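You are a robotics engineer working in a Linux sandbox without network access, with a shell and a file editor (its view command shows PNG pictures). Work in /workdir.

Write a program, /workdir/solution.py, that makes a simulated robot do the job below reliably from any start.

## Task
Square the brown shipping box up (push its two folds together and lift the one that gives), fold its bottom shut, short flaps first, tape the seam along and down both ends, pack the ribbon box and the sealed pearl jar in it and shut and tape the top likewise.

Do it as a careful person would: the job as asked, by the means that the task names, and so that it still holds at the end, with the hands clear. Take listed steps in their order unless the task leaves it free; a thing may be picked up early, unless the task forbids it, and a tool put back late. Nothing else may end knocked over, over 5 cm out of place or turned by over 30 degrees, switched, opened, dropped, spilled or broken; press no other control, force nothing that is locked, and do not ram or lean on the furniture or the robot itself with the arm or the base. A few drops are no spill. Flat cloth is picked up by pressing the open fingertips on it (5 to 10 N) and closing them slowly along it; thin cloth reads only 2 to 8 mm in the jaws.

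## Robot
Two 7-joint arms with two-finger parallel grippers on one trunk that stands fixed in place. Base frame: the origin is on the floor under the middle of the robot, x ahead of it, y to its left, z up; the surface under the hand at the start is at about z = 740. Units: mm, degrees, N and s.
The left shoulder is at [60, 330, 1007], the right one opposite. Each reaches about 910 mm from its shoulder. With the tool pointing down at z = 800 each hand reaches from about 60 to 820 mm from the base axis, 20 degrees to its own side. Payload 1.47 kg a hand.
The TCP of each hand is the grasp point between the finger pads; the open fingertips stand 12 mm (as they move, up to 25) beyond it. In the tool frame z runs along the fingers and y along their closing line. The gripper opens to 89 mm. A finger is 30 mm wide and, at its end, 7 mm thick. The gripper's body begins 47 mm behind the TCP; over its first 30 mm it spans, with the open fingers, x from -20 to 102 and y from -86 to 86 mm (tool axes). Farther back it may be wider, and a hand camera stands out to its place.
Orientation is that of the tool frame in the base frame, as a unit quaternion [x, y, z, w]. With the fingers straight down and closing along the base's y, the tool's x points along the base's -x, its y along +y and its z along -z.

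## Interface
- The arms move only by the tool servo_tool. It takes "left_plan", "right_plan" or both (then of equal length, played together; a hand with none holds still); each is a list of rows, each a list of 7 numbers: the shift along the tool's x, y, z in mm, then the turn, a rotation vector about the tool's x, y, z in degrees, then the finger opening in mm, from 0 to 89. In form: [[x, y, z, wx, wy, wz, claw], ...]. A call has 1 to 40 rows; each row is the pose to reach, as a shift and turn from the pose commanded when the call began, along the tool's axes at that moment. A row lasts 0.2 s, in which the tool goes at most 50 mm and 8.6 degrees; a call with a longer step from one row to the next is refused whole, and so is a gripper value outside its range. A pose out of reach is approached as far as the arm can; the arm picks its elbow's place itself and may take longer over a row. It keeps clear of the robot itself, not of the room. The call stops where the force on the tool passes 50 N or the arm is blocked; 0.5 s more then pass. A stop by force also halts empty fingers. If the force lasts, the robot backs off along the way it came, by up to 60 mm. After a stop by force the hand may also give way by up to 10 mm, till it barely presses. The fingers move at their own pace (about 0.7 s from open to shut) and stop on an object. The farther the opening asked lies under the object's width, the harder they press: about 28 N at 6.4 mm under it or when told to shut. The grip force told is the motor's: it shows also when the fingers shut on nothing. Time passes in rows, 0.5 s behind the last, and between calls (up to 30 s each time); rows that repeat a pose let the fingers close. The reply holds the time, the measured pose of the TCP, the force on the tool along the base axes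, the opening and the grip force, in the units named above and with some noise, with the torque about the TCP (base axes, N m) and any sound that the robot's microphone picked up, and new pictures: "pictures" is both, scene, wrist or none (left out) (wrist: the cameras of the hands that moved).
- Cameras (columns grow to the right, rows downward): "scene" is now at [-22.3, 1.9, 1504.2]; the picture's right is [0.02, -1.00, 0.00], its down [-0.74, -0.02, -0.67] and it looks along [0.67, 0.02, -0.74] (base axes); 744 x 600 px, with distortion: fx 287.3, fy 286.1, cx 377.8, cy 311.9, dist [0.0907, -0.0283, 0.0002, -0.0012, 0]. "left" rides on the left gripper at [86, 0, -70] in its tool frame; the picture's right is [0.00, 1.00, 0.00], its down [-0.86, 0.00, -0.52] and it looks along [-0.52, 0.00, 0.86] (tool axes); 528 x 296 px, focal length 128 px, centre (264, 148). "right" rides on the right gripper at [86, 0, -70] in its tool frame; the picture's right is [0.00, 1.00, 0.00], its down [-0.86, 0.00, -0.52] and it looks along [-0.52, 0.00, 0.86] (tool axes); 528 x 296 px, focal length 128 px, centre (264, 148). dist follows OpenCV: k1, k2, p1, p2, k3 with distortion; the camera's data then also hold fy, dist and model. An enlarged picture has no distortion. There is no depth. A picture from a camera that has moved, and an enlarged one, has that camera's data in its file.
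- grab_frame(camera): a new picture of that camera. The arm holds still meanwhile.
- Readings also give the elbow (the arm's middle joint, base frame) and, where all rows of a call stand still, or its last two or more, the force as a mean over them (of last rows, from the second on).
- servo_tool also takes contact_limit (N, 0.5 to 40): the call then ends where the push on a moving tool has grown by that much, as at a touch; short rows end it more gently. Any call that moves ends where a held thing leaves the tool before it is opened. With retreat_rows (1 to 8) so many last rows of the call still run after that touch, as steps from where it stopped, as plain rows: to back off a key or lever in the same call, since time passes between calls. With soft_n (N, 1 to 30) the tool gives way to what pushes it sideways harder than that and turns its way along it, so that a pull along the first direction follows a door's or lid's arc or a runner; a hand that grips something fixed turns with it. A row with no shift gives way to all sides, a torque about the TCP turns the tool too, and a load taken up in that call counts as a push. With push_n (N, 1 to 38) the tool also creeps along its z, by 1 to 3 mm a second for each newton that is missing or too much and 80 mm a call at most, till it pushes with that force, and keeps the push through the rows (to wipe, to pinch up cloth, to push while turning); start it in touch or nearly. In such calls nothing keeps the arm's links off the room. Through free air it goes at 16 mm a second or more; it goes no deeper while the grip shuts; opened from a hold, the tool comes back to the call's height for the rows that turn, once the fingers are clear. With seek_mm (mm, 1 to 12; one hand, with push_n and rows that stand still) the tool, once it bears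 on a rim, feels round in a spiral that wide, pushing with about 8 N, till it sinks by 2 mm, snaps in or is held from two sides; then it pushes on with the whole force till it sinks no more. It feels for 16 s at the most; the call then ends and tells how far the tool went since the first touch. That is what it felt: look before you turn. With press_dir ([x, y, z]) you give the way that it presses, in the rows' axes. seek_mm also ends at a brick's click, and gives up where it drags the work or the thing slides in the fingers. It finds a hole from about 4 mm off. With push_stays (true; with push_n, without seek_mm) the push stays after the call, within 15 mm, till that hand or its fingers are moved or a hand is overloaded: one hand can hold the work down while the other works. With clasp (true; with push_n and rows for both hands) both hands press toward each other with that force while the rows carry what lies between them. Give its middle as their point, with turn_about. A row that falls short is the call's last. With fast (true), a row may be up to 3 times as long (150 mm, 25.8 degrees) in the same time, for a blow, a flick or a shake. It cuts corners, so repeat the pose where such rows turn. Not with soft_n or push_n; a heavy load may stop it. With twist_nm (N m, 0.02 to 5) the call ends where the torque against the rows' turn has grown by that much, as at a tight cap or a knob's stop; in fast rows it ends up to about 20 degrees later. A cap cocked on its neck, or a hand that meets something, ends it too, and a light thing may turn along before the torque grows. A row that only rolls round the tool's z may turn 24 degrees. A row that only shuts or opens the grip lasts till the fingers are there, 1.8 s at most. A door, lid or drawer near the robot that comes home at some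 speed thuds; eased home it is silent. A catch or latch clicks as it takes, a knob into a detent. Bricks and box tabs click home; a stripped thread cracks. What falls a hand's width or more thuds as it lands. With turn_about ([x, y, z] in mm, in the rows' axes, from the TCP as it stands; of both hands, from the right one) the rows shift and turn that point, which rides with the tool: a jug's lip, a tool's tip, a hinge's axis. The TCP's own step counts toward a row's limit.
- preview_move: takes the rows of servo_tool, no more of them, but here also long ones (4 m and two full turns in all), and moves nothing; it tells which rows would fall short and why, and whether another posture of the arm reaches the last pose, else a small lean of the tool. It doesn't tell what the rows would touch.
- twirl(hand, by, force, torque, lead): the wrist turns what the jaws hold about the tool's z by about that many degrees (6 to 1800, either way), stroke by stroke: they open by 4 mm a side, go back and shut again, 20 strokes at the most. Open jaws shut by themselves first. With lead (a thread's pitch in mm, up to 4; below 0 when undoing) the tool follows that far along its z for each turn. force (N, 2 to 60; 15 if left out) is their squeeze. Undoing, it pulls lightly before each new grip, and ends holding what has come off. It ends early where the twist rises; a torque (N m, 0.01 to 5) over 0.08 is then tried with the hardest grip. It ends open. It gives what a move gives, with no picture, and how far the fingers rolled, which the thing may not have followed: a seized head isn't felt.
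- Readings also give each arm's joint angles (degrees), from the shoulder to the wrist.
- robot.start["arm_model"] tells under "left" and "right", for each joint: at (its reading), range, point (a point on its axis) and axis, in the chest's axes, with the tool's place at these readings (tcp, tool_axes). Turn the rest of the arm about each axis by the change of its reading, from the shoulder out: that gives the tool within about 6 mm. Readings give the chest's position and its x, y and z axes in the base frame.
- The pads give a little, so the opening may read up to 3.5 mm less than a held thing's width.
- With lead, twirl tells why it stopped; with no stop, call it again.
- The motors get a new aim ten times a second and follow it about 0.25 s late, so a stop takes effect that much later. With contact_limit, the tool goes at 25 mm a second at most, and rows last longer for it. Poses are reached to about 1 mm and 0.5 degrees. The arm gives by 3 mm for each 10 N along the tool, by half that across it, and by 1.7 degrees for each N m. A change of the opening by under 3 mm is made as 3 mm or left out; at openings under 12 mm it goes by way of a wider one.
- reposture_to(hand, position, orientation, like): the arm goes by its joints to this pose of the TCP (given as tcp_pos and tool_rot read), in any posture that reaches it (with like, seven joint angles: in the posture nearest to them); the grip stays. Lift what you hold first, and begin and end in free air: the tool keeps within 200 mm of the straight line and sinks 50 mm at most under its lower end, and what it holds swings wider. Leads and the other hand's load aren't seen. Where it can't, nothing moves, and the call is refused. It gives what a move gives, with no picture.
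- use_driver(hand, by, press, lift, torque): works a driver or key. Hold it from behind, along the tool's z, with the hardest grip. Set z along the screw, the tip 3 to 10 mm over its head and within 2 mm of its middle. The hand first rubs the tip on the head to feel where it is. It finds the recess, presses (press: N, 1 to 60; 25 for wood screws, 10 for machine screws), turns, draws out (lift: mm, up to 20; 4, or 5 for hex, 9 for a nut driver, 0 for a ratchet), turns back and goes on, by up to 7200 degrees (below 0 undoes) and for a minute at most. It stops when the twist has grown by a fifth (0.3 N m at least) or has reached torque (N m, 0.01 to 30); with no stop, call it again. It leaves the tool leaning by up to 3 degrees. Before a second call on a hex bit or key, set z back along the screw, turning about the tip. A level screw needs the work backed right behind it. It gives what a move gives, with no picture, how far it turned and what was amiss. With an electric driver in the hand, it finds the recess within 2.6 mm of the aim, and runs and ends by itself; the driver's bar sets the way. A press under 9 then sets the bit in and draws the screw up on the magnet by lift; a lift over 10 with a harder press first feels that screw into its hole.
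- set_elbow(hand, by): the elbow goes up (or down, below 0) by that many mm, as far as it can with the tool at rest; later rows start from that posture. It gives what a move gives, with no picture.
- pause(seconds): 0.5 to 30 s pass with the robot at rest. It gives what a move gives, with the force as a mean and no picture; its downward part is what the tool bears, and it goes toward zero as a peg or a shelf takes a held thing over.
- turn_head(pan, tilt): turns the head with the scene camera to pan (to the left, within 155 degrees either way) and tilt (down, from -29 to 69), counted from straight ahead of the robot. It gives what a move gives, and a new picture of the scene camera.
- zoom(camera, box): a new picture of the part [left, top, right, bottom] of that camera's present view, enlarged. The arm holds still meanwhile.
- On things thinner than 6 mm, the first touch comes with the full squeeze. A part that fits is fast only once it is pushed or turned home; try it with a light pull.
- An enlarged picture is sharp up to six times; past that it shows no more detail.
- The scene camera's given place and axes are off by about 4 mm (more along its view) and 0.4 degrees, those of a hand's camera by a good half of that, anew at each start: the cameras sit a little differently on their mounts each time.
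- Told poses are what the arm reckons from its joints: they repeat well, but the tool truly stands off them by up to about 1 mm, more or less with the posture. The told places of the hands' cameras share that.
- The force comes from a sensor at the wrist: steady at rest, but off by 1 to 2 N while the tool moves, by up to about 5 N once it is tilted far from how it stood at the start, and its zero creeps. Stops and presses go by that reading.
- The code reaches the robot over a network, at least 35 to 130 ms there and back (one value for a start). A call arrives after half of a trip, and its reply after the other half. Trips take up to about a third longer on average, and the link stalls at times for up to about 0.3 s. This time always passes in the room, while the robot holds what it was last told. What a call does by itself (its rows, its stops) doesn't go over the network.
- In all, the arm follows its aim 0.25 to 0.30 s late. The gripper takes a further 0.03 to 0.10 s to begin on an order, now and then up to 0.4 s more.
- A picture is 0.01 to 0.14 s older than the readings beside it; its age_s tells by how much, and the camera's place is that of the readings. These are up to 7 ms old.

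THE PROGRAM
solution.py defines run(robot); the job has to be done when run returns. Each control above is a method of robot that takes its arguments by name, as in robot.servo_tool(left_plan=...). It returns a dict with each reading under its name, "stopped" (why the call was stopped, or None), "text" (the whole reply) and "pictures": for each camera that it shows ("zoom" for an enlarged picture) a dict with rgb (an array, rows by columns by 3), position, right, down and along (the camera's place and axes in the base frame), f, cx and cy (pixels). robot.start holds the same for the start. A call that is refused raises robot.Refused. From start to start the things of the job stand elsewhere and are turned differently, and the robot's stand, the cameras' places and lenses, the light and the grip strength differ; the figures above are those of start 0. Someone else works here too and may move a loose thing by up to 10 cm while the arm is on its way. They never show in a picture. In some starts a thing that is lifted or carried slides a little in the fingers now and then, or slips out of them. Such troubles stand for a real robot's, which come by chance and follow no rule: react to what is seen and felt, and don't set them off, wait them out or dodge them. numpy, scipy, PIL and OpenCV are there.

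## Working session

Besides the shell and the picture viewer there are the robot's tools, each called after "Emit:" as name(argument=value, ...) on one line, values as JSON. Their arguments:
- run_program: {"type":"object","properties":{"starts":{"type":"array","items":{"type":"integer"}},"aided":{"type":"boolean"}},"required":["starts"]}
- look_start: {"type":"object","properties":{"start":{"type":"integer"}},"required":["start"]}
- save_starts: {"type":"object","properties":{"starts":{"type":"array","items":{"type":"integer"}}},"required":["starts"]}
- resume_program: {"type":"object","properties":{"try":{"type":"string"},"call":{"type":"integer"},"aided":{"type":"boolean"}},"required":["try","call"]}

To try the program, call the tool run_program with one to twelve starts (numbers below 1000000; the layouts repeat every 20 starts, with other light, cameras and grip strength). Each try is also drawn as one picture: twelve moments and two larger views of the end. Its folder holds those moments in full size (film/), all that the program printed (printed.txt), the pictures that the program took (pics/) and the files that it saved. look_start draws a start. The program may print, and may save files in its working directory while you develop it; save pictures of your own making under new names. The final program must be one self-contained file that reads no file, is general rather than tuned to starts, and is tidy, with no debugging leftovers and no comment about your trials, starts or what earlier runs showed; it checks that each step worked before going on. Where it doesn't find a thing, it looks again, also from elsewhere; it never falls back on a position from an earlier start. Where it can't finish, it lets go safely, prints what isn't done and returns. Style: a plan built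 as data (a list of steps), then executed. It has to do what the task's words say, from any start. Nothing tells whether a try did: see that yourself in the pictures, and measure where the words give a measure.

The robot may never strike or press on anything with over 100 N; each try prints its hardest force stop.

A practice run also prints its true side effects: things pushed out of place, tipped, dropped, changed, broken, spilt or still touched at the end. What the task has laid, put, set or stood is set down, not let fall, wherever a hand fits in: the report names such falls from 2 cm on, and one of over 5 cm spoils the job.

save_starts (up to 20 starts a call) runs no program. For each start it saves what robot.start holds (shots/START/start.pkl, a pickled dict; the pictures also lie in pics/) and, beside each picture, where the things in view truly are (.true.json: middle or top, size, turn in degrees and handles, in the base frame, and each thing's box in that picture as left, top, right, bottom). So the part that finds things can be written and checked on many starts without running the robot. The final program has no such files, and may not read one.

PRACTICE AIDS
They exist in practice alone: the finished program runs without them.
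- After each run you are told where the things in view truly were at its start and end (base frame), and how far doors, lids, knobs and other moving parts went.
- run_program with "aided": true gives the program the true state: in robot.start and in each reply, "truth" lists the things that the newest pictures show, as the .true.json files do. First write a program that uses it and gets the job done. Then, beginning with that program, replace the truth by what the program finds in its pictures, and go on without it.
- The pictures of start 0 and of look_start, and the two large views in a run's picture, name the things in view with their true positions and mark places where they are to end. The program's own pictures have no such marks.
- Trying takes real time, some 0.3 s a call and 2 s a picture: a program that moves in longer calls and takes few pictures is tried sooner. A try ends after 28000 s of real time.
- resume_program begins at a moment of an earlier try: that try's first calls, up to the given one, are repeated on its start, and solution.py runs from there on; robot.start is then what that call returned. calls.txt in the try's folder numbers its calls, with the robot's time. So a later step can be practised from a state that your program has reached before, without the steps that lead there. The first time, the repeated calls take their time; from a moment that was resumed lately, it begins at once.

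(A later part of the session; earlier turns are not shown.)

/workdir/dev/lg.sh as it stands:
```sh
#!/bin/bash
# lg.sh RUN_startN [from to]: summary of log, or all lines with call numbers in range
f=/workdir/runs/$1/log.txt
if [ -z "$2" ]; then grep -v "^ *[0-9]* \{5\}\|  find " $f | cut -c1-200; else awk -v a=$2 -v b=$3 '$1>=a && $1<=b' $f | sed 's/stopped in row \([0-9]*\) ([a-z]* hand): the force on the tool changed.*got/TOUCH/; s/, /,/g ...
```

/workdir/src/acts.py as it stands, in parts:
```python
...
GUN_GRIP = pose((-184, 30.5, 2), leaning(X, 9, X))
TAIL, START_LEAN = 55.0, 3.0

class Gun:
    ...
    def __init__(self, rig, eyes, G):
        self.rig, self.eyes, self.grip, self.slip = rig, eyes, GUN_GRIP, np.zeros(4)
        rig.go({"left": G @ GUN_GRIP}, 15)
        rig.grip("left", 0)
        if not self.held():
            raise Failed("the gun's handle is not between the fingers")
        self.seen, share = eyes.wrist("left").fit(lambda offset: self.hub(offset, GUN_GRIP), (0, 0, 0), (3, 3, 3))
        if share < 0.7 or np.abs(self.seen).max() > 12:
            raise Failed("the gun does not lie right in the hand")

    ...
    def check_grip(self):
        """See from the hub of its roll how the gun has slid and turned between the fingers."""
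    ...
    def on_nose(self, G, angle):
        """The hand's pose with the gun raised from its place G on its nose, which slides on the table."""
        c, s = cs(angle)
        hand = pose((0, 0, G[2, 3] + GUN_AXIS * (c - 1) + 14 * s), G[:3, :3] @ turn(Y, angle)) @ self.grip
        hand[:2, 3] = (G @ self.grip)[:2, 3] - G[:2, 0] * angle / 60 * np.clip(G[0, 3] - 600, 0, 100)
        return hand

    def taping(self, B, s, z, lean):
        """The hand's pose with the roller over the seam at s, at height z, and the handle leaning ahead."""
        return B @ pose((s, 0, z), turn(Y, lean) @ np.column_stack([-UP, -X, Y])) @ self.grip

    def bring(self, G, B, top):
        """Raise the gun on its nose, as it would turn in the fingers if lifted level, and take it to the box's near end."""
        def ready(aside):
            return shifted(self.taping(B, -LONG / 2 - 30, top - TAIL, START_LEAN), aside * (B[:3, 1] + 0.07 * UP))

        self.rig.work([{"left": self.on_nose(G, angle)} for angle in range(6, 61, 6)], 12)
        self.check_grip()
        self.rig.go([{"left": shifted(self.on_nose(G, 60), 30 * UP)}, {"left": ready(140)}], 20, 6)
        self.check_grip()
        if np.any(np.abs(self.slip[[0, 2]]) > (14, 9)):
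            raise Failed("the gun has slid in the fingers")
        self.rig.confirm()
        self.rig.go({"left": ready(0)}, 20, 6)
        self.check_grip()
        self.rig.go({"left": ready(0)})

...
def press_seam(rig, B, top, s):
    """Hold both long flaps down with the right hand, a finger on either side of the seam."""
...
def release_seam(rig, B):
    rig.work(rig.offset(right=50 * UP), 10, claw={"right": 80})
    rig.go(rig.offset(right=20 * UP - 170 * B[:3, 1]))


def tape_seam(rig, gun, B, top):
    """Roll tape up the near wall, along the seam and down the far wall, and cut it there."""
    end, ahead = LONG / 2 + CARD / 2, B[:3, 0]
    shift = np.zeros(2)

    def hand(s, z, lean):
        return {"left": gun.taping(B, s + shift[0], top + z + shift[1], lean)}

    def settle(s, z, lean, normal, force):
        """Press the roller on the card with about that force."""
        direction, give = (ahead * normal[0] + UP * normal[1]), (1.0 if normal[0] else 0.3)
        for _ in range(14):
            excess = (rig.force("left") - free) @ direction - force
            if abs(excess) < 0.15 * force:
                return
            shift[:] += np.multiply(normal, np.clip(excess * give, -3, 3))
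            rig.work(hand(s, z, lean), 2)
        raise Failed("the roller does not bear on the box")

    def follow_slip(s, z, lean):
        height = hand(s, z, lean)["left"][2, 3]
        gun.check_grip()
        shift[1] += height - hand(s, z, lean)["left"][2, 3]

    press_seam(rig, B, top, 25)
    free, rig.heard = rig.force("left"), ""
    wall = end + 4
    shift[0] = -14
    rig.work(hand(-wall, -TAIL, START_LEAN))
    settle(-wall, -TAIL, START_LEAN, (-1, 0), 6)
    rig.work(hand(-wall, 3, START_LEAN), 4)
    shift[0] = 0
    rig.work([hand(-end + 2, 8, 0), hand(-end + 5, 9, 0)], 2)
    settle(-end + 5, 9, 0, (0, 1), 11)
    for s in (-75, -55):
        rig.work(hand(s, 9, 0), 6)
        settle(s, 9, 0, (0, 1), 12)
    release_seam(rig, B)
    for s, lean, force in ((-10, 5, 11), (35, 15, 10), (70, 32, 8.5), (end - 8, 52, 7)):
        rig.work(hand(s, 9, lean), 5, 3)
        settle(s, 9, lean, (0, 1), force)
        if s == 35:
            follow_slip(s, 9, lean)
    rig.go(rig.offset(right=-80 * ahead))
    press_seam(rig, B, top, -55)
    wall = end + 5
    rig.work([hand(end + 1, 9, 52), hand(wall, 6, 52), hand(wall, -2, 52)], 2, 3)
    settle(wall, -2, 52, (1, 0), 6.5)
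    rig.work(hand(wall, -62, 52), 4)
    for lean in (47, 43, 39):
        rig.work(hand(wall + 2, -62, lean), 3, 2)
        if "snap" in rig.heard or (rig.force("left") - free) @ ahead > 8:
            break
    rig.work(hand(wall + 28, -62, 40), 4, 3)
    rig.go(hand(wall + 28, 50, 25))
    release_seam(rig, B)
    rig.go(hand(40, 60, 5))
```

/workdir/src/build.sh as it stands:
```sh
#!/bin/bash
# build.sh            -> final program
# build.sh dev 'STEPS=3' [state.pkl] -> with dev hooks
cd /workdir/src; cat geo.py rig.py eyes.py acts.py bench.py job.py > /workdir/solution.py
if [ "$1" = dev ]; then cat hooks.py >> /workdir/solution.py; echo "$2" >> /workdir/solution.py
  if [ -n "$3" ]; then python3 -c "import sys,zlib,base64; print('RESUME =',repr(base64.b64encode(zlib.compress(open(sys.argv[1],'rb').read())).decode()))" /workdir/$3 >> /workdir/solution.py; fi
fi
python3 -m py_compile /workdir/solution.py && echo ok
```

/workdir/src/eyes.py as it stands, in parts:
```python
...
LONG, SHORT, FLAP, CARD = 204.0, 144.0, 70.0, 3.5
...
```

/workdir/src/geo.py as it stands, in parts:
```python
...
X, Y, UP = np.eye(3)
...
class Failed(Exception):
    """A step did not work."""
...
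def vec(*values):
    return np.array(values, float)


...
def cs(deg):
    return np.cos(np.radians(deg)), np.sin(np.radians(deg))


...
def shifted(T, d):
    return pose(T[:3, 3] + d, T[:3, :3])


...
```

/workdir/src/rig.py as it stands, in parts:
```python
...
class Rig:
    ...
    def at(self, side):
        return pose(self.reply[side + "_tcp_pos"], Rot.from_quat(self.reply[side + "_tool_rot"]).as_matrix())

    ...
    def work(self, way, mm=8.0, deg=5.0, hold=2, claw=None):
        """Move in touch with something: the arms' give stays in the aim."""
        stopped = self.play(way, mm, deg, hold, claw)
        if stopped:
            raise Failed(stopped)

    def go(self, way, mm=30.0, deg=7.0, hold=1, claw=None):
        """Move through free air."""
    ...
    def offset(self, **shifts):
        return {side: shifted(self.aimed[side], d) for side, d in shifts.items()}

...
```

```bash
cd /workdir; dev/lg.sh 043_start0 72 160
```

```text
 72 zoom scene ['box_view:966','zoom:438'] 
 72 box 131.0 (82245,[441.0,60.7],(2.9),(2.9),[90.0,90.0,75.0,87.0]) true [440.5,61.0,899.5] -177.0 bbf=45 fbf=45 lbf=98 rbf=98
 73 zoom scene ['wide:442','zoom:438'] 
 73 find tape gun ([663.0,400.2],2) ('err',[-1.7,0.7],(0.3))
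 74 tape:1106 l[478,423,901] F[-0.4,-0.3,0.5] w54 
 75 grab_frame left ['close_look:960','wrist:445'] 
 75 find tape gun ([662.5,403.7],2) ('err',[-2.2,4.2],(0.5))
 76 tape:1110 l[477,426,880] F[-0.1,-0.3,0.6] w54 
 77 __init__:654 l[478,426,771] F[0.0,-0.2,0.8] w54 
 78 grip:176 l[477,426,771] F[0.0,0.2,0.8] w22 
 79 grab_frame left ['__init__:658','wrist:445'] 
 80 bring:699 l[414,422,927] F[0.4,0.1,-3.4] w22 
 81 grab_frame left ['check_grip:676','wrist:445'] 
 81 slip [-1.0,0.3,2.1,-0.5] seen [-0.4,3.4,-3.3]
 82 bring:701 l[281,192,1072] F[1.6,-0.3,-4.1] w22 
 83 grab_frame left ['check_grip:676','wrist:445'] 
 83 slip [2.2,0.4,7.9,-0.2] seen [-0.4,3.4,-3.3]
 84 zoom scene ['box_view:966','zoom:438'] 
 85 bring:706 l[288,54,1067] F[1.2,-0.5,-3.9] w22 
 86 grab_frame left ['check_grip:676','wrist:445'] 
 86 slip [2.2,0.7,8.2,0.2] seen [-0.4,3.4,-3.3]
 87 bring:708 l[289,54,1068] F[1.4,-0.5,-4.0] w22 
 88 press_seam:730 r[466,64,1018] F[0.5,-0.2,-0.1] w86 
 89 press_seam:732 r[467,62,976] F[0.5,0.0,0.3] w86 
 90 press_seam:733 r[466,63,961] F[0.4,0.0,9.1] w68 
 91 press_seam:739 r[466,63,958] F[0.3,0.3,10.1] w68 
 92 press_seam:739 r[467,63,956] F[0.2,0.2,10.5] w67 
 93 press_seam:739 r[466,64,953] F[0.2,0.5,11.1] w67 
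 94 press_seam:739 r[466,63,952] F[-1.0,-1.4,13.8] w68 
 95 press_seam:739 r[466,64,951] F[-1.8,-1.7,16.4] w68 
 96 press_seam:739 r[466,64,951] F[-2.1,-1.8,17.6] w68 
 97 press_seam:739 r[466,64,951] F[-2.2,-1.5,18.8] w69 
 98 tape_seam:775 l[299,55,1068] F[1.0,-0.6,-3.8] w22 r[466,64,951] F[-2.3,-1.4,18.9] w69 
 99 settle:763 l[302,54,1067] F[0.9,-0.4,-3.9] w22 r[466,64,951] F[-2.1,-1.4,18.8] w69 
 100 settle:763 l[304,55,1068] F[-1.0,-0.5,-4.1] w22 r[466,64,951] F[-2.2,-1.4,18.7] w69 
 101 settle:763 l[306,55,1067] F[-2.5,-0.7,-3.6] w22 r[466,64,951] F[-2.0,-1.3,18.6] w69 
 102 settle:763 l[308,55,1066] F[-3.1,-0.6,-3.6] w22 r[466,64,951] F[-2.0,-1.5,18.6] w69 heard: rip
 103 settle:763 l[310,55,1066] F[-3.8,-0.7,-3.8] w22 r[466,64,951] F[-1.6,-1.4,18.7] w69 
 104 settle:763 l[310,55,1066] F[-4.0,-0.4,-3.8] w22 r[467,64,951] F[-1.5,-1.2,18.4] w69 
 105 tape_seam:777 l[311,55,1127] F[-2.9,-0.6,-1.1] w22 r[467,64,951] F[-1.2,-1.3,18.7] w69 heard: rip,rip
 106 tape_seam:779 l[312,56,1134] F[-0.6,-1.0,3.4] w22 r[467,64,951] F[-0.8,-0.8,18.1] w69 
 107 settle:763 l[311,56,1134] F[-0.9,-1.0,4.6] w22 r[467,64,951] F[-1.3,-1.2,18.4] w69 
 108 settle:763 l[312,56,1134] F[-0.4,-1.1,5.9] w22 r[467,64,951] F[-1.2,-1.0,18.5] w69 
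 109 tape_seam:782 l[335,57,1133] F[0.1,-0.7,5.7] w22 r[467,64,951] F[-1.2,-1.0,18.4] w69 heard: rip
 110 settle:763 l[335,57,1133] F[0.1,-0.7,5.8] w22 r[467,64,951] F[-1.1,-1.2,18.4] w69 
 111 settle:763 l[336,57,1133] F[-0.1,-1.0,7.2] w22 r[467,64,951] F[-1.0,-1.1,18.4] w69 
 112 tape_seam:782 l[356,58,1133] F[-0.2,-0.1,7.6] w22 r[467,64,951] F[-1.0,-1.0,18.5] w69 heard: rip
 113 release_seam:743 l[357,58,1133] F[0.3,-1.2,7.6] w22 r[466,62,987] F[0.5,-0.3,0.4] w80 
 114 release_seam:744 l[357,58,1133] F[0.3,-1.3,8.0] w22 r[475,-109,1007] F[0.7,0.0,0.1] w80 
 115 tape_seam:786 l[418,62,1135] F[-0.1,-0.6,7.8] w22 heard: rip,rip
 116 tape_seam:786 l[496,66,1135] F[-0.1,-1.0,9.6] w22 heard: rip,rip,rip
 117 settle:763 l[495,66,1135] F[0.1,-0.8,8.2] w22 
 118 settle:763 l[495,66,1135] F[0.4,-1.1,6.5] w22 
 119 grab_frame left ['check_grip:676','wrist:445'] 
 119 slip [1.7,0.5,7.2,-0.6] seen [-0.4,3.4,-3.3]
 120 tape_seam:786 l[584,71,1120] F[0.2,-0.8,5.0] w22 heard: rip
 121 tape_seam:786 l[663,76,1082] F[0.6,-0.5,2.9] w22 heard: rip,rip
 122 tape_seam:790 r[396,-112,1007] F[0.6,-0.2,0.2] w80 
 123 press_seam:730 r[385,58,1019] F[0.4,-0.2,0.3] w86 
 124 press_seam:732 r[386,58,976] F[0.3,0.0,0.3] w86 
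 125 press_seam:733 r[386,58,954] F[0.6,0.1,0.2] w66 
 126 press_seam:739 r[386,59,953] F[-0.4,-1.4,5.0] w66 
 127 press_seam:739 r[386,59,953] F[-1.8,-1.6,11.0] w67 
 128 press_seam:739 r[386,60,953] F[-2.7,-2.6,14.4] w68 
 129 press_seam:739 r[386,60,953] F[-3.5,-2.9,18.2] w68 
 130 press_seam:739 r[386,60,952] F[-3.6,-3.1,19.4] w68 
 131 tape_seam:793 l[677,75,1075] F[3.5,-1.4,8.8] w23 r[386,61,952] F[-3.5,-1.2,18.5] w68 
 132 settle:763 l[674,76,1076] F[5.7,-0.7,10.4] w23 r[386,61,952] F[-3.5,-1.3,18.6] w68 
 133 settle:763 l[671,75,1074] F[2.8,-0.4,8.5] w24 r[386,61,952] F[-3.5,-1.4,18.6] w68 
 134 settle:763 l[669,75,1075] F[2.7,-0.6,8.0] w24 r[386,61,952] F[-3.5,-1.3,18.6] w68 
 135 settle:763 l[666,75,1074] F[2.6,-0.7,7.7] w24 r[386,61,952] F[-3.5,-1.4,18.5] w68 heard: rip
 136 settle:763 l[663,75,1074] F[2.9,-0.3,8.3] w24 r[386,61,952] F[-3.4,-1.3,18.6] w68 
 137 settle:763 l[659,75,1074] F[2.5,-0.6,7.6] w24 r[386,61,952] F[-3.6,-1.3,18.6] w68 
 138 settle:763 l[657,74,1074] F[2.7,-0.3,7.6] w24 r[386,61,952] F[-3.5,-1.3,18.6] w68 
 139 settle:763 l[653,74,1074] F[2.5,-0.6,7.9] w24 r[386,61,952] F[-3.6,-1.3,18.5] w68 
 140 settle:763 l[651,74,1074] F[2.6,-0.2,7.8] w24 r[386,61,952] F[-3.6,-1.4,18.7] w68 heard: rip
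 141 settle:763 l[648,74,1074] F[2.6,-0.1,7.7] w24 r[386,61,952] F[-3.5,-1.3,18.6] w68 
 142 settle:763 l[645,73,1074] F[2.8,-0.2,7.7] w24 r[386,61,952] F[-3.5,-1.4,18.7] w68 
 143 settle:763 l[642,73,1074] F[2.9,-0.2,8.0] w24 r[386,61,952] F[-3.5,-1.3,18.7] w68 
 144 settle:763 l[638,73,1073] F[2.8,-0.5,8.3] w24 r[386,61,952] F[-3.5,-1.3,18.6] w68 
 145 settle:763 l[636,72,1073] F[2.8,-0.4,8.3] w24 r[386,61,952] F[-3.5,-1.3,18.5] w68 
 146 release_seam:743 l[636,72,1073] F[2.4,-0.6,7.7] w24 r[387,58,990] F[0.1,-0.5,0.3] w80 
 147 release_seam:744 l[636,72,1072] F[2.1,-0.7,7.7] w24 r[394,-112,1010] F[0.1,-0.4,0.4] w80 
 148 grab_frame left ['check_grip:676','wrist:445'] 
 148 slip [-0.9,0.0,6.2,-6.2] seen [-0.4,3.4,-3.3]
 149 put_back:716 l[414,424,1014] F[-0.1,0.0,-3.6] w22 heard: snap
 150 grab_frame left ['check_grip:676','wrist:445'] 
 150 slip [-0.2,0.7,7.0,-0.6] seen [-0.4,3.4,-3.3]
 151 put_back:718 l[416,423,941] F[0.2,-0.1,-3.3] w22 
 152 put_back:719 l[414,424,921] F[-0.1,0.0,-2.4] w22 TOUCH 
 153 put_back:720 l[478,426,770] F[-0.2,-0.4,-2.1] w22 
 154 grip:176 l[478,426,770] F[-0.1,-0.3,0.6] w54 
 155 put_back:722 l[478,426,871] F[-0.2,-0.3,0.4] w54 
 155 !! FAILED the roller does not bear on the box [('tape',1114),('tape_seam',794),('settle',764)]
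 156 park:184 l[478,426,1050] F[0.1,-0.3,0.6] w54 r[394,-111,1050] F[0.3,0.1,0.3] w80 
 157 park:186 l[380,399,1131] F[0.0,-0.3,0.6] w54 r[380,-331,1130] F[0.4,-0.2,0.5] w80 
 158 reposture_to ['park:189','reposture:193'] 
```

```bash
cd /workdir; python3 - <<'EOF'
import re
p='src/acts.py'; s=open(p).read()
s=s.replace('TAIL, START_LEAN = 55.0, 3.0','TAIL, START_LEAN, END_LEAN = 55.0, 3.0, 52.0')
s=s.replace('''        self.rig, self.eyes, self.grip, self.slip = rig, eyes, GUN_GRIP, np.zeros(4)
''','''        self.rig, self.eyes, self.grip, self.slip, self.weights = rig, eyes, GUN_GRIP, np.zeros(4), {}
''')
s=s.replace('''        def ready(aside):
            return shifted(self.taping(B, -LONG / 2 - 30, top - TAIL, START_LEAN), aside * (B[:3, 1] + 0.07 * UP))
''','''        def ready(aside, lean=START_LEAN):
            return shifted(self.taping(B, -LONG / 2 - 30, top - TAIL, lean), aside * (B[:3, 1] + 0.07 * UP))
''')
s=s.replace('''        self.rig.go([{"left": shifted(self.on_nose(G, 60), 30 * UP)}, {"left": ready(140)}], 20, 6)
        self.check_grip()
        if np.any(np.abs(self.slip[[0, 2]]) > (14, 9)):
''','''        self.rig.go([{"left": shifted(self.on_nose(G, 60), 30 * UP)}, {"left": ready(150)}], 20, 6)
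        for lean in (END_LEAN, START_LEAN):
            self.rig.go({"left": ready(150, lean)}, 20, 6, 4)
            self.weights[lean] = self.rig.force("left")
        self.check_grip()
        if np.any(np.abs(self.slip[[0, 2]]) > (14, 14)):
''')
s=s.replace('''    def bring(self, G, B, top):''','''    def push(self, B, lean):
        """The force with which the box pushes the roller, along the seam and up."""
        k = (lean - START_LEAN) / (END_LEAN - START_LEAN)
        return (self.rig.force("left") - (1 - k) * self.weights[START_LEAN] - k * self.weights[END_LEAN]) @ B[:3, [0, 2]]

    def bring(self, G, B, top):''')
a=s.index('def tape_seam')
s=s[:a]+'''def tape_seam(rig, gun, B, top):
    """Roll tape up the near wall, along the seam and down the far wall, and cut it there."""
    end, shift = LONG / 2 + CARD / 2, np.zeros(2)

    def hand(s, z, lean):
        return {"left": gun.taping(B, s + shift[0], top + z + shift[1], lean)}

    def settle(s, z, lean, normal, force):
        """Press the roller on the card with about that force."""
        for _ in range(14):
            excess = gun.push(B, lean) @ normal - force
            if abs(excess) < 0.15 * force:
                return
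            shift[:] += np.multiply(normal, np.clip(excess * (1.0 if normal[0] else 0.3), -3, 3))
            rig.work(hand(s, z, lean), 2)
        raise Failed("the roller does not bear on the box")

    def round_edge(s, z, lean, force):
        """Follow the far edge by feel, until the roller is on the wall under it."""
        level, slope = rig.at("left")[2, 3], 0
        for _ in range(24):
            push = gun.push(B, lean)
            size = np.linalg.norm(push)
            slope = np.clip(np.degrees(np.arctan2(*push)) + 10 if size > 2.5 else slope + 20, 0, 100)
            down, along = cs(slope)[::-1]
            shift[:] += 3 * vec(along, -down) + vec(2 * down, along) * np.clip(0.3 * (size - force), -1.5, 1.5)
            rig.work(hand(s, z, lean), 4)
            if rig.at("left")[2, 3] < level - 14:
                return rig.at("left")[2, 3] - level
        raise Failed("the box's far edge was not felt")

    def follow_slip(s, z, lean):
        height = hand(s, z, lean)["left"][2, 3]
        gun.check_grip()
        shift[1] += height - hand(s, z, lean)["left"][2, 3]

    press_seam(rig, B, top, 25)
    rig.heard, shift[0] = "", -14
    rig.work(hand(-end - 4, -TAIL, START_LEAN))
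    settle(-end - 4, -TAIL, START_LEAN, (-1, 0), 6)
    rig.work(hand(-end - 4, 3, START_LEAN), 4)
    shift[0] = 0
    rig.work([hand(-end + 2, 8, 0), hand(-end + 5, 9, 0)], 2)
    settle(-end + 5, 9, 0, (0, 1), 11)
    for s in (-75, -55):
        rig.work(hand(s, 9, 0), 6)
        settle(s, 9, 0, (0, 1), 12)
    release_seam(rig, B)
    for s, lean, force in ((-10, 5, 11), (35, 15, 10), (70, 32, 8.5), (end - 12, END_LEAN, 7)):
        rig.work(hand(s, 9, lean), 5, 3)
        settle(s, 9, lean, (0, 1), force)
        if s == 35:
            follow_slip(s, 9, lean)
    rig.go(rig.offset(right=-80 * B[:3, 0]))
    press_seam(rig, B, top, -55)
    low = -TAIL - 7 - round_edge(s, 9, END_LEAN, 7)
    for z in (9, low / 2):
        rig.work(hand(s, z, END_LEAN), 4)
        settle(s, z, END_LEAN, (1, 0), 6.5)
    rig.work(hand(s, low, END_LEAN), 4)
    for lean in (47, 43, 39):
        rig.work(hand(s + 2, low, lean), 3, 2)
        if "snap" in rig.heard or gun.push(B, lean)[0] > 8:
            break
    rig.work(hand(s + 28, low, 40), 4, 3)
    clear, shift[1] = s + 28, 0
    rig.go(hand(clear, 50, 25))
    release_seam(rig, B)
    rig.go(hand(40, 60, 5))
'''
open(p,'w').write(s)
EOF
ls runs/043_start0; src/build.sh dev 'STEPS=99;TRIES=1;VERBOSE=False' runs/043_start0/state_05_069.pkl
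```

```text
bench_012.pkl
bench_022.pkl
calls.txt
film
film.png
log.txt
pics
printed.txt
solution.py
state_00_000.pkl
state_01_011.pkl
state_02_037.pkl
state_03_051.pkl
state_04_059.pkl
state_05_069.pkl
ok
```

```bash
cd /workdir; sed -i 's/low = -TAIL - 7 - round_edge/low = -TAIL - 10 - round_edge/' src/acts.py; src/build.sh dev 'STEPS=99;TRIES=1;VERBOSE=False' runs/043_start0/state_05_069.pkl
```

```text
ok
```

Emit:
resume_program(try="043_start0", call=69, aided=true)

```text
start 0: the program ran to its end; ended at 694 s after 277 calls; force stops 0; side effects: none; picture: runs/044_start0/film.png
truly, at the start (base frame, mm): ribbon box middle [693.0, -241.0, 764.0], turned -74.0 degrees; brown shipping box inside top [450.0, 205.0, 813.0], turned -107.0 degrees; sealed pearl jar middle [437.0, -292.0, 771.0], turned 25.0 degrees; red tape gun middle [521.0, 445.0, 769.0], turned 2.0 degrees; brown shipping box left wall middle [511.0, 218.0, 748.0], turned to 2.0 degrees (shut 90.0, open 0.0); upper foot middle [500.0, -615.0, 753.0], turned -2.0 degrees; swift spindle middle [465.0, -517.0, 790.0], turned 90.0 degrees; brown shipping box left bottom flap middle [423.0, 245.0, 748.0], turned to 0.0 degrees (shut 90.0, open 0.0); brown shipping box left top flap middle [599.0, 190.0, 748.0], turned to 0.0 degrees (shut 90.0, open 0.0); bearing ring middle [525.0, -517.0, 768.0], turned 90.0 degrees; yarn peg middle [445.0, -465.0, 789.0], turned 90.0 degrees; yarn peg middle [495.0, -465.0, 789.0], turned 90.0 degrees; brown shipping box front bottom flap middle [410.0, 218.0, 742.0], turned to 0.0 degrees (shut 90.0, open 0.0); brown shipping box front top flap middle [594.0, 160.0, 742.0], turned to 0.0 degrees (shut 90.0, open 0.0); yarn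 peg middle [545.0, -465.0, 789.0], turned 90.0 degrees; bearing ring middle [585.0, -517.0, 768.0], turned 90.0 degrees
truly, at the end (base frame, mm): brown shipping box middle [442.0, 127.0, 802.0], turned -2.0 degrees; ribbon box middle [482.0, 49.0, 771.0], turned 88.0 degrees; sealed pearl jar middle [425.0, 49.0, 777.0], turned 70.0 degrees; yarn peg middle [445.0, -465.0, 789.0], turned 90.0 degrees; red tape gun middle [479.0, 251.0, 827.0], turned 11.0 degrees; yarn peg middle [495.0, -465.0, 789.0], turned 90.0 degrees; yarn peg middle [545.0, -465.0, 789.0], turned 90.0 degrees; swift spindle middle [465.0, -517.0, 790.0], turned 90.0 degrees; brown shipping box front top flap middle [441.0, 91.0, 863.0], turned to 90.3 degrees (shut 90.0, open 0.0); yarn peg middle [595.0, -465.0, 789.0], turned 90.0 degrees; bearing ring middle [525.0, -517.0, 768.0], turned 90.0 degrees; peg block middle [520.0, -492.0, 752.0], turned -90.0 degrees; brown shipping box left top flap middle [377.0, 59.0, 859.0], turned to 90.5 degrees (shut 90.0, open 0.0); brown shipping box back top flap middle [445.0, 19.0, 863.0], turned to 90.4 degrees (shut 90.0, open 0.0)
truly, parts that move: brown shipping box left wall turns from 90 (shut) to 0 (open) degrees: 2 at the start, 2 to 135 on the way, 87.2 at the end; brown shipping box left bottom flap turns from 90 (shut) to 0 (open) degrees: 0 at the start, 0 to 168.9 on the way, 89.7 at the end; brown shipping box left top flap turns from 90 (shut) to 0 (open) degrees: 0 at the start, 0 to 166.8 on the way, 90.5 at the end; brown shipping box front bottom flap turns from 90 (shut) to 0 (open) degrees: 0 at the start, 0 to 90.5 on the way, 90 at the end; brown shipping box front top flap turns from 90 (shut) to 0 (open) degrees: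 0 at the start, -105.5 to 90.4 on the way, 90.3 at the end; brown shipping box back bottom flap turns from 90 (shut) to 0 (open) degrees: 0 at the start, 0 to 90.5 on the way, 90 at the end; brown shipping box right wall turns from 90 (shut) to 0 (open) degrees: 2 at the start, 2 to 135 on the way, 87.2 at the end; brown shipping box back wall turns from 90 (shut) to 0 (open) degrees: 178 at the start, 45 to 178 on the way, 92.8 at the end
tape the top: stopped in row 15 (left hand): the held thing left the tool; the commanded pose is now the measured one
Not done: tape the top
```

```bash
cd /workdir; dev/lg.sh 044_start0; dev/lg.sh 044_start0 128 150;  dev/lg.sh 044_start0 225 400
```

```text
  69 == 5 tape the bottom t=160
  72   box 131.0 (81802, [442.0, 60.9], (2.8), (2.9), [90.0, 90.0, 73.0, 87.0]) true [441.5, 61.0, 928.0] -177.0 bbf=45 fbf=45 lbf=100 rbf=100
  81   slip [-1.5, 0.3, 0.3, -1.0] seen [-0.8, 3.6, -3.5]
  85   slip [1.4, -0.4, 4.1, 0.0] seen [-0.8, 3.6, -3.5]
  88   slip [1.4, 0.5, 4.5, 0.0] seen [-0.8, 3.6, -3.5]
 116   slip [1.0, 1.4, 4.4, -0.4] seen [-0.8, 3.6, -3.5]
 150   slip [0.9, 1.9, 3.1, 1.0] seen [-0.8, 3.6, -3.5]
 152   slip [0.8, 1.0, 4.0, -0.4] seen [-0.8, 3.6, -3.5]
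 160   box 131.0 (62063, [443.0, 62.8], (2.8), (3.1), [90.0, 90.0, 84.0, 90.0]) true [442.5, 62.5, 899.5] -177.0 bbf=90 fbf=90 lbf=93 rbf=93
 160 == 6 lay the box on its end t=324
 161   box 131.0 (62286, [441.6, 62.6], (2.8), (3.1), [90.0, 90.0, 82.0, 90.0]) true [442.5, 62.5, 899.5] -177.0 bbf=90 fbf=90 lbf=93 rbf=93
 175   box 104.0 (52166, [444.5, 58.1], (-1.0), (2.7), [0.0, 0.0, 0.0, 0.0]) true [414.0, 59.5, 843.5] -91.0 fbf=90 lbf=92 lw=87
 175   box 131.0 (50908, [481.4, 60.4], (0.9), (1.9), [-4.0, 0.0, 9.0, 3.0]) true [414.0, 59.5, 843.5] -91.0 fbf=90 lbf=92 lw=87
 175 == 7 stand it upright t=353
 176   box 104.0 (51020, [444.9, 58.0], (-1.1), (2.7), [0.0, 0.0, 0.0, 0.0]) true [414.0, 59.5, 843.5] -91.0 fbf=90 lbf=92 lw=87
 190   box 104.0 (63388, [405.0, 59.5], (-2.5), (-0.0), [0.0, 0.0, -0.0, 0.0]) true [445.0, 58.0, 863.0] -3.0 
 190   box 64.0 (64791, [443.5, 58.5], (-2.3), (-0.6), [-0.0, -3.0, 2.0, 37.0]) true [445.0, 58.0, 863.0] -3.0 
 190 == 8 open its top wide t=382
 191   box 64.0 (61843, [442.4, 58.6], (-2.3), (-0.0), [0.0, -3.0, 2.0, 43.0]) true [445.0, 58.0, 863.0] -3.0 
 200   box 64.0 (97925, [442.5, 53.8], (-2.4), (-1.7), [0.0, 0.0, -57.0, -59.0]) true [444.0, 54.0, 863.0] -3.0 btf=-58 ftf=-56
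 200 == 9 pack the ribbon box t=404
 201   box 64.0 (97879, [442.7, 53.9], (-2.4), (-1.9), [1.0, 1.0, -56.0, -59.0]) true [444.0, 54.0, 863.0] -3.0 btf=-58 ftf=-56
 212 == 10 pack the pearl jar t=436
 215   box 64.0 (91126, [442.8, 54.3], (-2.3), (-1.7), [1.0, 1.0, -56.0, -59.0]) true [444.0, 54.5, 863.0] -3.0 btf=-58 ftf=-56
 226 == 11 fold the top's short flaps t=469
 229   box 64.0 (91004, [442.6, 54.3], (-2.3), (-1.8), [1.0, 1.0, -56.0, -59.0]) true [444.0, 54.5, 863.0] -3.0 btf=-58 ftf=-56
 236 == 12 fold the top's long flaps t=497
 239   box 64.0 (87666, [439.7, 55.0], (-1.8), (-1.8), [91.0, 124.0, -56.0, -58.0]) true [442.5, 55.5, 863.0] -2.0 btf=-58 ftf=-55 ltf=91
 248   box 64.0 (52219, [439.3, 55.1], (-1.3), (-2.0), [91.0, 129.0, 8.0, 6.0]) true [442.0, 54.5, 863.0] -2.0 btf=7 ftf=6 ltf=90
 255 == 13 tape the top t=537
 258   box 64.0 (54749, [439.5, 53.9], (-1.7), (-1.0), [103.0, 129.0, 36.0, 36.0]) true [442.0, 54.5, 863.0] -2.0 btf=35 ftf=35 ltf=90
 267   slip [-1.2, 0.7, 0.9, -0.4] seen [-0.6, 3.1, -3.4]
 271   slip [-1.0, 0.9, 0.7, 0.4] seen [-0.6, 3.1, -3.4]
 274   slip [-0.8, 1.1, 0.9, 0.3] seen [-0.6, 3.1, -3.4]
 307   slip [-1.0, 1.0, 1.0, 0.0] seen [-0.6, 3.1, -3.4]
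 343   slip [-0.5, 1.1, -0.1, 1.3] seen [-0.6, 3.1, -3.4]
 344 !! FAILED stopped in row 15 (left hand): the held thing left the tool; the commanded pose is now the measured one [('tape', 1140), ('put_back', 724), ('go', 159), ('work', 155)]
 128 round_edge:781 l[663,74,1082] F[0.6,-0.4,2.6] w22 r[387,61,952] F[-3.9,-2.5,19.1] w68 heard: rip
 129 round_edge:781 l[666,74,1082] F[0.8,-0.5,2.8] w22 r[387,61,952] F[-3.8,-2.3,18.9] w68 
 130 round_edge:781 l[669,75,1081] F[1.2,-0.5,3.4] w22 r[387,61,952] F[-3.8,-2.0,18.9] w68 
 131 round_edge:781 l[672,74,1081] F[0.7,-0.6,3.7] w22 r[387,61,952] F[-3.7,-2.0,18.8] w68 
 132 round_edge:781 l[675,74,1081] F[0.8,-0.8,3.5] w22 r[387,61,952] F[-3.8,-1.7,18.9] w68 
 133 round_edge:781 l[679,77,1079] F[4.4,-0.7,-0.3] w22 r[387,62,952] F[-3.9,-1.7,18.8] w68 
 134 round_edge:781 l[681,77,1077] F[4.9,-0.7,1.1] w22 r[387,62,952] F[-4.0,-1.7,18.9] w68 
 135 round_edge:781 l[682,76,1074] F[3.9,-0.5,-3.6] w22 r[387,62,952] F[-4.0,-1.6,18.9] w68 heard: rip
 136 round_edge:781 l[680,76,1070] F[5.3,-0.7,-3.7] w22 r[387,62,952] F[-4.0,-1.7,19.0] w68 
 137 round_edge:781 l[678,76,1068] F[6.5,-0.8,-3.4] w22 r[387,62,952] F[-4.3,-1.6,19.0] w68 
 138 tape_seam:812 l[678,76,1068] F[6.4,-0.8,-3.3] w22 r[387,62,952] F[-4.1,-1.8,19.0] w68 
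 139 settle:769 l[677,76,1067] F[7.0,-0.8,-3.2] w22 r[387,62,952] F[-4.3,-1.8,19.1] w68 
 140 tape_seam:812 l[677,76,1033] F[6.6,-0.7,-3.2] w22 r[387,62,952] F[-4.4,-1.7,19.1] w68 heard: rip,rip
 141 settle:769 l[676,77,1034] F[7.6,-0.9,-3.2] w23 r[387,62,952] F[-4.3,-1.7,19.1] w68 
 142 tape_seam:814 l[676,77,1009] F[6.9,-0.5,-3.1] w23 r[387,62,952] F[-4.2,-1.8,19.2] w68 
 143 tape_seam:816 l[664,76,1018] F[4.7,-0.4,-3.7] w23 r[387,62,952] F[-4.0,-1.8,19.0] w68 
 144 tape_seam:816 l[656,75,1028] F[9.6,-1.0,-0.5] w23 r[387,62,952] F[-4.2,-1.4,18.9] w68 
 145 tape_seam:819 l[670,75,1032] F[1.4,-0.5,-3.7] w22 r[387,62,952] F[-3.8,-1.3,18.8] w68 
 146 tape_seam:821 l[625,72,1167] F[1.3,-0.6,-3.7] w22 r[387,62,952] F[-4.0,-1.6,19.1] w68 heard: snap
 147 release_seam:751 r[387,58,991] F[0.1,-0.5,0.2] w80 
 148 release_seam:752 r[396,-111,1011] F[0.1,-0.4,0.5] w80 
 149 tape_seam:823 l[481,62,1180] F[1.3,-0.6,-3.9] w22 
 150 grab_frame left ['check_grip:676','wrist:445'] 
 150 slip [0.9,1.9,3.1,1.0] seen [-0.8,3.6,-3.5]
 225 grip:176 r[425,49,819] F[1.1,-0.8,0.5] w60 
 226 set_down:638 r[424,49,1019] F[0.8,-0.4,0.3] w60 
 226 == 11 fold the top's short flaps t=469
 227 park:184 l[380,400,1129] F[-0.3,-0.5,0.4] w0 r[425,49,1050] F[0.3,-0.4,0.2] w60 
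 228 park:186 l[380,400,1131] F[-0.3,-0.6,0.5] w0 r[380,-330,1130] F[0.6,-0.3,0.3] w60 
 229 zoom scene ['box_view:986','zoom:438'] 
 229 box 64.0 (91004,[442.6,54.3],(-2.3),(-1.8),[1.0,1.0,-56.0,-59.0]) true [444.0,54.5,863.0] -3.0 btf=-58 ftf=-56
 230 approach:168 l[585,50,993] F[-0.2,-0.6,0.4] w0 r[301,60,995] F[0.8,-0.6,0.1] w0 
 231 zoom scene ['box_view:986','zoom:438'] 
 232 crease:562 l[583,49,927] F[-0.4,-0.6,0.6] w0 r[302,60,926] F[0.7,-0.5,0.2] w0 
 233 crease:564 l[521,50,848] F[-3.0,-1.1,2.7] w0 r[365,57,850] F[3.7,-0.1,2.8] w0 
 234 crease:566 l[534,51,906] F[-0.5,-0.7,0.3] w0 r[352,58,907] F[0.7,-0.7,0.2] w0 
 235 crease:567 l[534,51,996] F[-0.4,-0.4,0.7] w0 r[351,58,997] F[0.8,-0.7,0.3] w0 
 236 fold_short:584 l[534,50,1016] F[-0.3,-0.6,0.5] w0 r[399,-166,1111] F[0.6,-0.3,0.2] w0 
 236 == 12 fold the top's long flaps t=497
 237 park:184 l[534,50,1050] F[0.0,-0.7,0.5] w0 r[399,-166,1110] F[0.6,-0.2,0.2] w0 
 238 park:186 l[380,400,1129] F[-0.2,-0.9,0.5] w0 r[380,-330,1130] F[0.8,-0.5,-0.1] w0 
 239 zoom scene ['box_view:986','zoom:438'] 
 239 box 64.0 (87666,[439.7,55.0],(-1.8),(-1.8),[91.0,124.0,-56.0,-58.0]) true [442.5,55.5,863.0] -2.0 btf=-58 ftf=-55 ltf=91
 240 approach:168 l[446,227,1004] F[0.2,-0.8,0.3] w0 r[434,-116,1003] F[0.9,-0.5,0.1] w0 
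 241 zoom scene ['box_view:986','zoom:438'] 
 242 raise_long:617 l[446,226,895] F[0.3,-0.9,0.6] w0 r[434,-116,894] F[0.9,-0.5,-0.2] w0 
 243 raise_long:618 l[441,98,921] F[0.0,2.3,1.5] w0 r[439,11,922] F[-0.1,-3.8,1.1] w0 
 244 raise_long:619 l[443,182,938] F[0.3,-0.7,0.5] w0 r[436,-74,939] F[1.0,-0.5,0.0] w0 
 245 raise_long:620 l[443,182,998] F[0.2,-0.7,0.3] w0 r[436,-75,999] F[0.7,-0.7,-0.2] w0 
 246 park:184 l[444,183,1050] F[0.3,-0.8,0.1] w0 r[436,-74,1051] F[0.7,-0.6,-0.1] w0 
 247 park:186 l[379,400,1129] F[-0.2,-0.7,0.4] w0 r[381,-330,1130] F[0.8,-0.3,0.4] w0 
 248 zoom scene ['box_view:986','zoom:438'] 
 248 box 64.0 (52219,[439.3,55.1],(-1.3),(-2.0),[91.0,129.0,8.0,6.0]) true [442.0,54.5,863.0] -2.0 btf=7 ftf=6 ltf=90
 249 approach:168 l[442,200,1015] F[0.4,-0.8,0.3] w0 r[437,-90,1016] F[0.5,-0.6,-0.1] w0 
 250 zoom scene ['box_view:986','zoom:438'] 
 251 fold_long:595 l[443,200,925] F[0.5,-0.8,0.4] w0 r[436,-90,924] F[0.7,-0.5,0.0] w0 
 252 crease:562 l[442,170,926] F[0.4,-0.9,0.1] w0 r[436,-60,926] F[0.6,-1.0,-0.1] w0 
 253 crease:564 l[440,96,889] F[-1.1,1.3,5.3] w0 r[439,12,888] F[1.3,-3.9,5.0] w0 
 254 crease:566 l[440,128,928] F[0.5,-0.9,0.1] w0 r[438,-18,926] F[0.8,-0.6,-0.2] w0 
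 255 crease:567 l[441,128,1018] F[0.7,-0.7,0.3] w0 r[438,-18,1017] F[0.5,-0.5,-0.1] w0 
 255 == 13 tape the top t=537
 256 park:184 l[440,128,1050] F[0.4,-0.9,-0.1] w0 r[438,-18,1050] F[0.7,-0.8,-0.1] w0 
 257 park:186 l[380,400,1130] F[-0.2,-0.9,0.4] w0 r[380,-330,1131] F[1.0,0.0,0.1] w0 
 258 zoom scene ['box_view:986','zoom:438'] 
 258 box 64.0 (54749,[439.5,53.9],(-1.7),(-1.0),[103.0,129.0,36.0,36.0]) true [442.0,54.5,863.0] -2.0 btf=35 ftf=35 ltf=90
 259 zoom scene ['wide:442','zoom:438'] 
 259 find tape gun ([664.7,400.5],2) ('err',[-2.0,0.1],(0.2))
 260 tape:1126 l[480,425,902] F[-0.4,-0.5,0.6] w54 
 261 grab_frame left ['close_look:980','wrist:445'] 
 261 find tape gun ([663.2,401.7],1) ('err',[-3.4,1.2],(-0.7))
 262 tape:1130 l[478,428,881] F[-0.2,-0.8,0.5] w54 
 263 __init__:654 l[479,428,771] F[-0.1,-0.8,0.4] w54 
 264 grip:176 l[478,428,771] F[-0.1,-0.1,0.5] w22 
 265 grab_frame left ['__init__:658','wrist:445'] 
 266 bring:704 l[416,426,928] F[0.1,-0.5,-3.8] w22 
 267 grab_frame left ['check_grip:676','wrist:445'] 
 267 slip [-1.2,0.7,0.9,-0.4] seen [-0.6,3.1,-3.4]
 268 bring:706 l[291,210,1009] F[1.2,-1.2,-3.9] w22 
 269 bring:708 l[437,204,959] F[1.2,-1.0,-4.1] w22 
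 270 bring:708 l[291,209,1008] F[1.4,-1.1,-3.9] w22 
 271 grab_frame left ['check_grip:676','wrist:445'] 
 271 slip [-1.0,0.9,0.7,0.4] seen [-0.6,3.1,-3.4]
 272 zoom scene ['box_view:986','zoom:438'] 
 273 bring:714 l[286,60,997] F[1.2,-1.2,-3.9] w22 
 274 grab_frame left ['check_grip:676','wrist:445'] 
 274 slip [-0.8,1.1,0.9,0.3] seen [-0.6,3.1,-3.4]
 275 bring:716 l[287,59,998] F[1.4,-1.2,-3.8] w22 
 276 press_seam:738 r[463,52,950] F[0.8,-0.6,0.1] w86 
 277 press_seam:740 r[465,54,911] F[0.2,-0.2,3.5] w86 
 278 press_seam:741 r[465,54,892] F[1.0,-0.1,8.9] w66 
 279 press_seam:747 r[465,55,889] F[0.8,-0.3,8.6] w68 
 280 press_seam:747 r[465,56,886] F[0.3,0.1,10.7] w68 
 281 press_seam:747 r[465,56,884] F[-0.4,-0.6,11.9] w67 
 282 press_seam:747 r[466,56,883] F[-1.5,-2.4,15.9] w68 
 283 press_seam:747 r[466,56,883] F[-2.3,-3.4,17.7] w68 
 284 press_seam:747 r[466,55,883] F[-2.6,-3.8,18.1] w68 
 285 tape_seam:793 l[297,58,998] F[1.2,-1.2,-3.8] w22 r[466,55,883] F[-2.4,-4.1,18.0] w68 
 286 settle:769 l[300,58,998] F[1.2,-1.1,-3.9] w22 r[466,55,883] F[-2.5,-4.1,17.9] w68 
 287 settle:769 l[302,58,998] F[1.3,-1.1,-3.9] w22 r[466,55,882] F[-2.6,-4.3,18.0] w68 
 288 settle:769 l[305,58,997] F[-0.3,-1.1,-4.2] w22 r[466,55,882] F[-2.6,-4.3,17.8] w68 
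 289 settle:769 l[307,57,997] F[-1.9,-1.1,-3.8] w22 r[466,54,882] F[-2.6,-4.5,17.6] w68 
 290 settle:769 l[310,57,997] F[-3.0,-0.9,-3.9] w22 r[466,55,882] F[-2.1,-4.5,18.1] w68 heard: rip
 291 settle:769 l[311,57,997] F[-3.4,-0.8,-3.8] w22 r[466,55,882] F[-1.6,-4.6,17.9] w68 
 292 settle:769 l[312,57,997] F[-3.5,-1.2,-4.2] w22 r[466,55,882] F[-0.8,-4.2,17.7] w68 
 293 settle:769 l[313,57,997] F[-3.7,-1.1,-4.1] w22 r[466,55,882] F[-0.9,-4.1,17.5] w68 
 294 settle:769 l[314,57,996] F[-4.2,-1.4,-3.8] w22 r[466,55,882] F[-0.6,-3.9,17.5] w68 
 295 tape_seam:795 l[316,57,1056] F[-1.8,-1.0,-2.5] w22 r[467,55,882] F[-0.5,-3.8,17.3] w68 heard: rip,rip
 296 tape_seam:797 l[310,58,1062] F[-0.3,-1.5,2.1] w22 r[467,55,882] F[-0.4,-3.8,17.3] w68 
 297 settle:769 l[310,57,1062] F[-0.9,-1.6,4.5] w22 r[467,55,882] F[-0.1,-3.7,17.2] w68 
 298 settle:769 l[310,58,1062] F[-1.9,-2.1,7.2] w22 r[467,55,882] F[-0.2,-3.7,17.2] w68 
 299 tape_seam:800 l[334,57,1062] F[0.0,-1.0,5.6] w22 r[467,55,882] F[-0.2,-3.8,17.3] w68 heard: rip
 300 settle:769 l[335,58,1062] F[-0.3,-1.1,7.2] w22 r[467,55,882] F[-0.2,-3.6,17.3] w68 
 301 tape_seam:800 l[354,57,1062] F[-0.3,-1.2,7.9] w22 r[467,55,882] F[-0.1,-3.7,17.2] w68 heard: rip
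 302 release_seam:751 l[355,57,1062] F[-0.2,-1.2,8.1] w22 r[464,53,921] F[0.8,-0.6,0.2] w80 
 303 release_seam:752 l[355,57,1062] F[0.2,-1.2,7.6] w22 r[458,-117,942] F[0.8,-0.4,0.1] w80 
 304 tape_seam:804 l[416,55,1064] F[0.0,-1.5,7.5] w22 heard: rip,rip
 305 tape_seam:804 l[493,52,1064] F[0.3,-1.3,8.8] w22 heard: rip,rip,rip
 306 settle:769 l[493,52,1064] F[0.2,-1.4,7.4] w22 
 307 grab_frame left ['check_grip:676','wrist:445'] 
 307 slip [-1.0,1.0,1.0,0.0] seen [-0.6,3.1,-3.4]
 308 tape_seam:804 l[580,50,1048] F[0.3,-1.4,5.4] w22 heard: rip
 309 tape_seam:804 l[656,47,1012] F[0.7,-1.0,1.7] w22 heard: rip,rip
 310 settle:769 l[656,47,1012] F[0.6,-1.1,1.7] w22 
 311 settle:769 l[657,47,1011] F[1.3,-1.2,3.0] w22 
 312 tape_seam:808 r[379,-114,942] F[0.7,-0.6,0.3] w80 
 313 press_seam:738 r[384,56,952] F[0.7,-0.6,0.3] w86 
 314 press_seam:740 r[385,56,908] F[0.9,-0.7,0.0] w86 
 315 press_seam:741 r[384,55,886] F[0.8,-0.7,0.4] w66 
 316 press_seam:747 r[385,56,884] F[0.1,-1.3,4.0] w66 
 317 press_seam:747 r[385,57,884] F[-1.4,-2.7,9.6] w66 
 318 press_seam:747 r[385,57,884] F[-3.1,-2.9,14.3] w67 
 319 press_seam:747 r[385,58,883] F[-3.8,-3.9,18.1] w68 
 320 press_seam:747 r[385,58,883] F[-4.3,-4.6,19.9] w68 
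 321 round_edge:781 l[659,47,1011] F[0.5,-1.2,3.0] w22 r[385,58,883] F[-4.3,-4.6,19.9] w68 
 322 round_edge:781 l[662,46,1010] F[0.5,-1.0,3.6] w22 r[385,58,883] F[-4.2,-4.6,19.9] w68 
 323 round_edge:781 l[665,46,1010] F[0.6,-1.1,3.3] w22 r[385,58,883] F[-4.2,-4.5,19.8] w68 
 324 round_edge:781 l[668,46,1011] F[0.8,-1.2,2.9] w22 r[385,58,883] F[-4.3,-4.6,19.8] w68 
 325 round_edge:781 l[670,46,1010] F[0.4,-1.1,3.9] w22 r[385,58,883] F[-4.3,-4.5,19.8] w68 
 326 round_edge:781 l[674,46,1011] F[0.6,-0.7,3.2] w22 r[385,58,883] F[-4.3,-4.4,19.9] w68 
 327 round_edge:781 l[678,46,1011] F[2.5,-1.2,4.2] w22 r[385,58,883] F[-4.3,-4.5,19.9] w68 
 328 round_edge:781 l[682,48,1008] F[4.5,-1.2,0.2] w22 r[385,58,883] F[-4.4,-4.5,20.0] w68 
 329 round_edge:781 l[683,48,1003] F[4.3,-1.1,-3.0] w22 r[385,58,883] F[-4.5,-4.4,19.9] w68 heard: rip
 330 round_edge:781 l[682,48,1000] F[4.8,-1.2,-3.9] w22 r[385,58,883] F[-4.7,-4.4,20.0] w68 
 331 round_edge:781 l[681,48,997] F[6.5,-1.4,-3.4] w22 r[385,58,883] F[-4.6,-4.4,20.1] w68 
 332 tape_seam:812 l[680,48,997] F[6.4,-1.4,-3.5] w22 r[385,58,883] F[-4.7,-4.5,20.1] w68 
 333 settle:769 l[680,48,997] F[7.1,-1.5,-3.4] w22 r[385,58,883] F[-4.6,-4.4,20.2] w68 
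 334 tape_seam:812 l[679,49,963] F[6.6,-1.2,-3.7] w22 r[385,58,883] F[-4.7,-4.6,20.0] w68 heard: rip,rip
 335 settle:769 l[678,49,964] F[7.1,-1.4,-4.0] w22 r[385,58,883] F[-4.6,-4.4,20.2] w68 
 336 tape_seam:814 l[678,48,938] F[7.0,-1.3,-3.8] w22 r[385,58,883] F[-4.6,-4.5,20.1] w68 heard: snap,rip
 337 tape_seam:816 l[666,48,948] F[5.0,-1.2,-3.9] w22 r[385,58,883] F[-4.5,-4.3,20.0] w68 
 338 tape_seam:819 l[672,46,963] F[1.3,-1.2,-4.0] w22 r[385,58,883] F[-4.4,-4.3,20.0] w68 
 339 tape_seam:821 l[628,48,1096] F[1.3,-1.2,-4.0] w22 r[385,58,883] F[-4.2,-4.3,20.0] w68 heard: snap
 340 release_seam:751 r[385,56,922] F[0.5,-0.4,0.2] w80 
 341 release_seam:752 r[379,-115,942] F[0.6,-0.8,0.5] w80 
 342 tape_seam:823 l[484,54,1112] F[1.5,-1.3,-4.2] w22 
 343 grab_frame left ['check_grip:676','wrist:445'] 
 343 slip [-0.5,1.1,-0.1,1.3] seen [-0.6,3.1,-3.4]
 344 put_back:724 l[460,285,1077] F[1.1,-1.1,-0.2] w0 stopped in row 15 (left hand): the held thing left the tool; the commanded pose is now the measured one heard: thud
 344 !! FAILED stopped in row 15 (left hand): the held thing left the tool; the commanded pose is now the measured one [('tape',1140),('put_back',724),('go',159),('work',155)]
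 345 park:184 l[460,285,1077] F[1.1,-1.2,0.0] w0 r[379,-115,1051] F[0.9,-0.4,0.0] w80 
 346 park:186 l[380,400,1130] F[-0.1,-0.9,0.4] w0 r[381,-329,1129] F[1.0,-0.4,0.3] w80 
```

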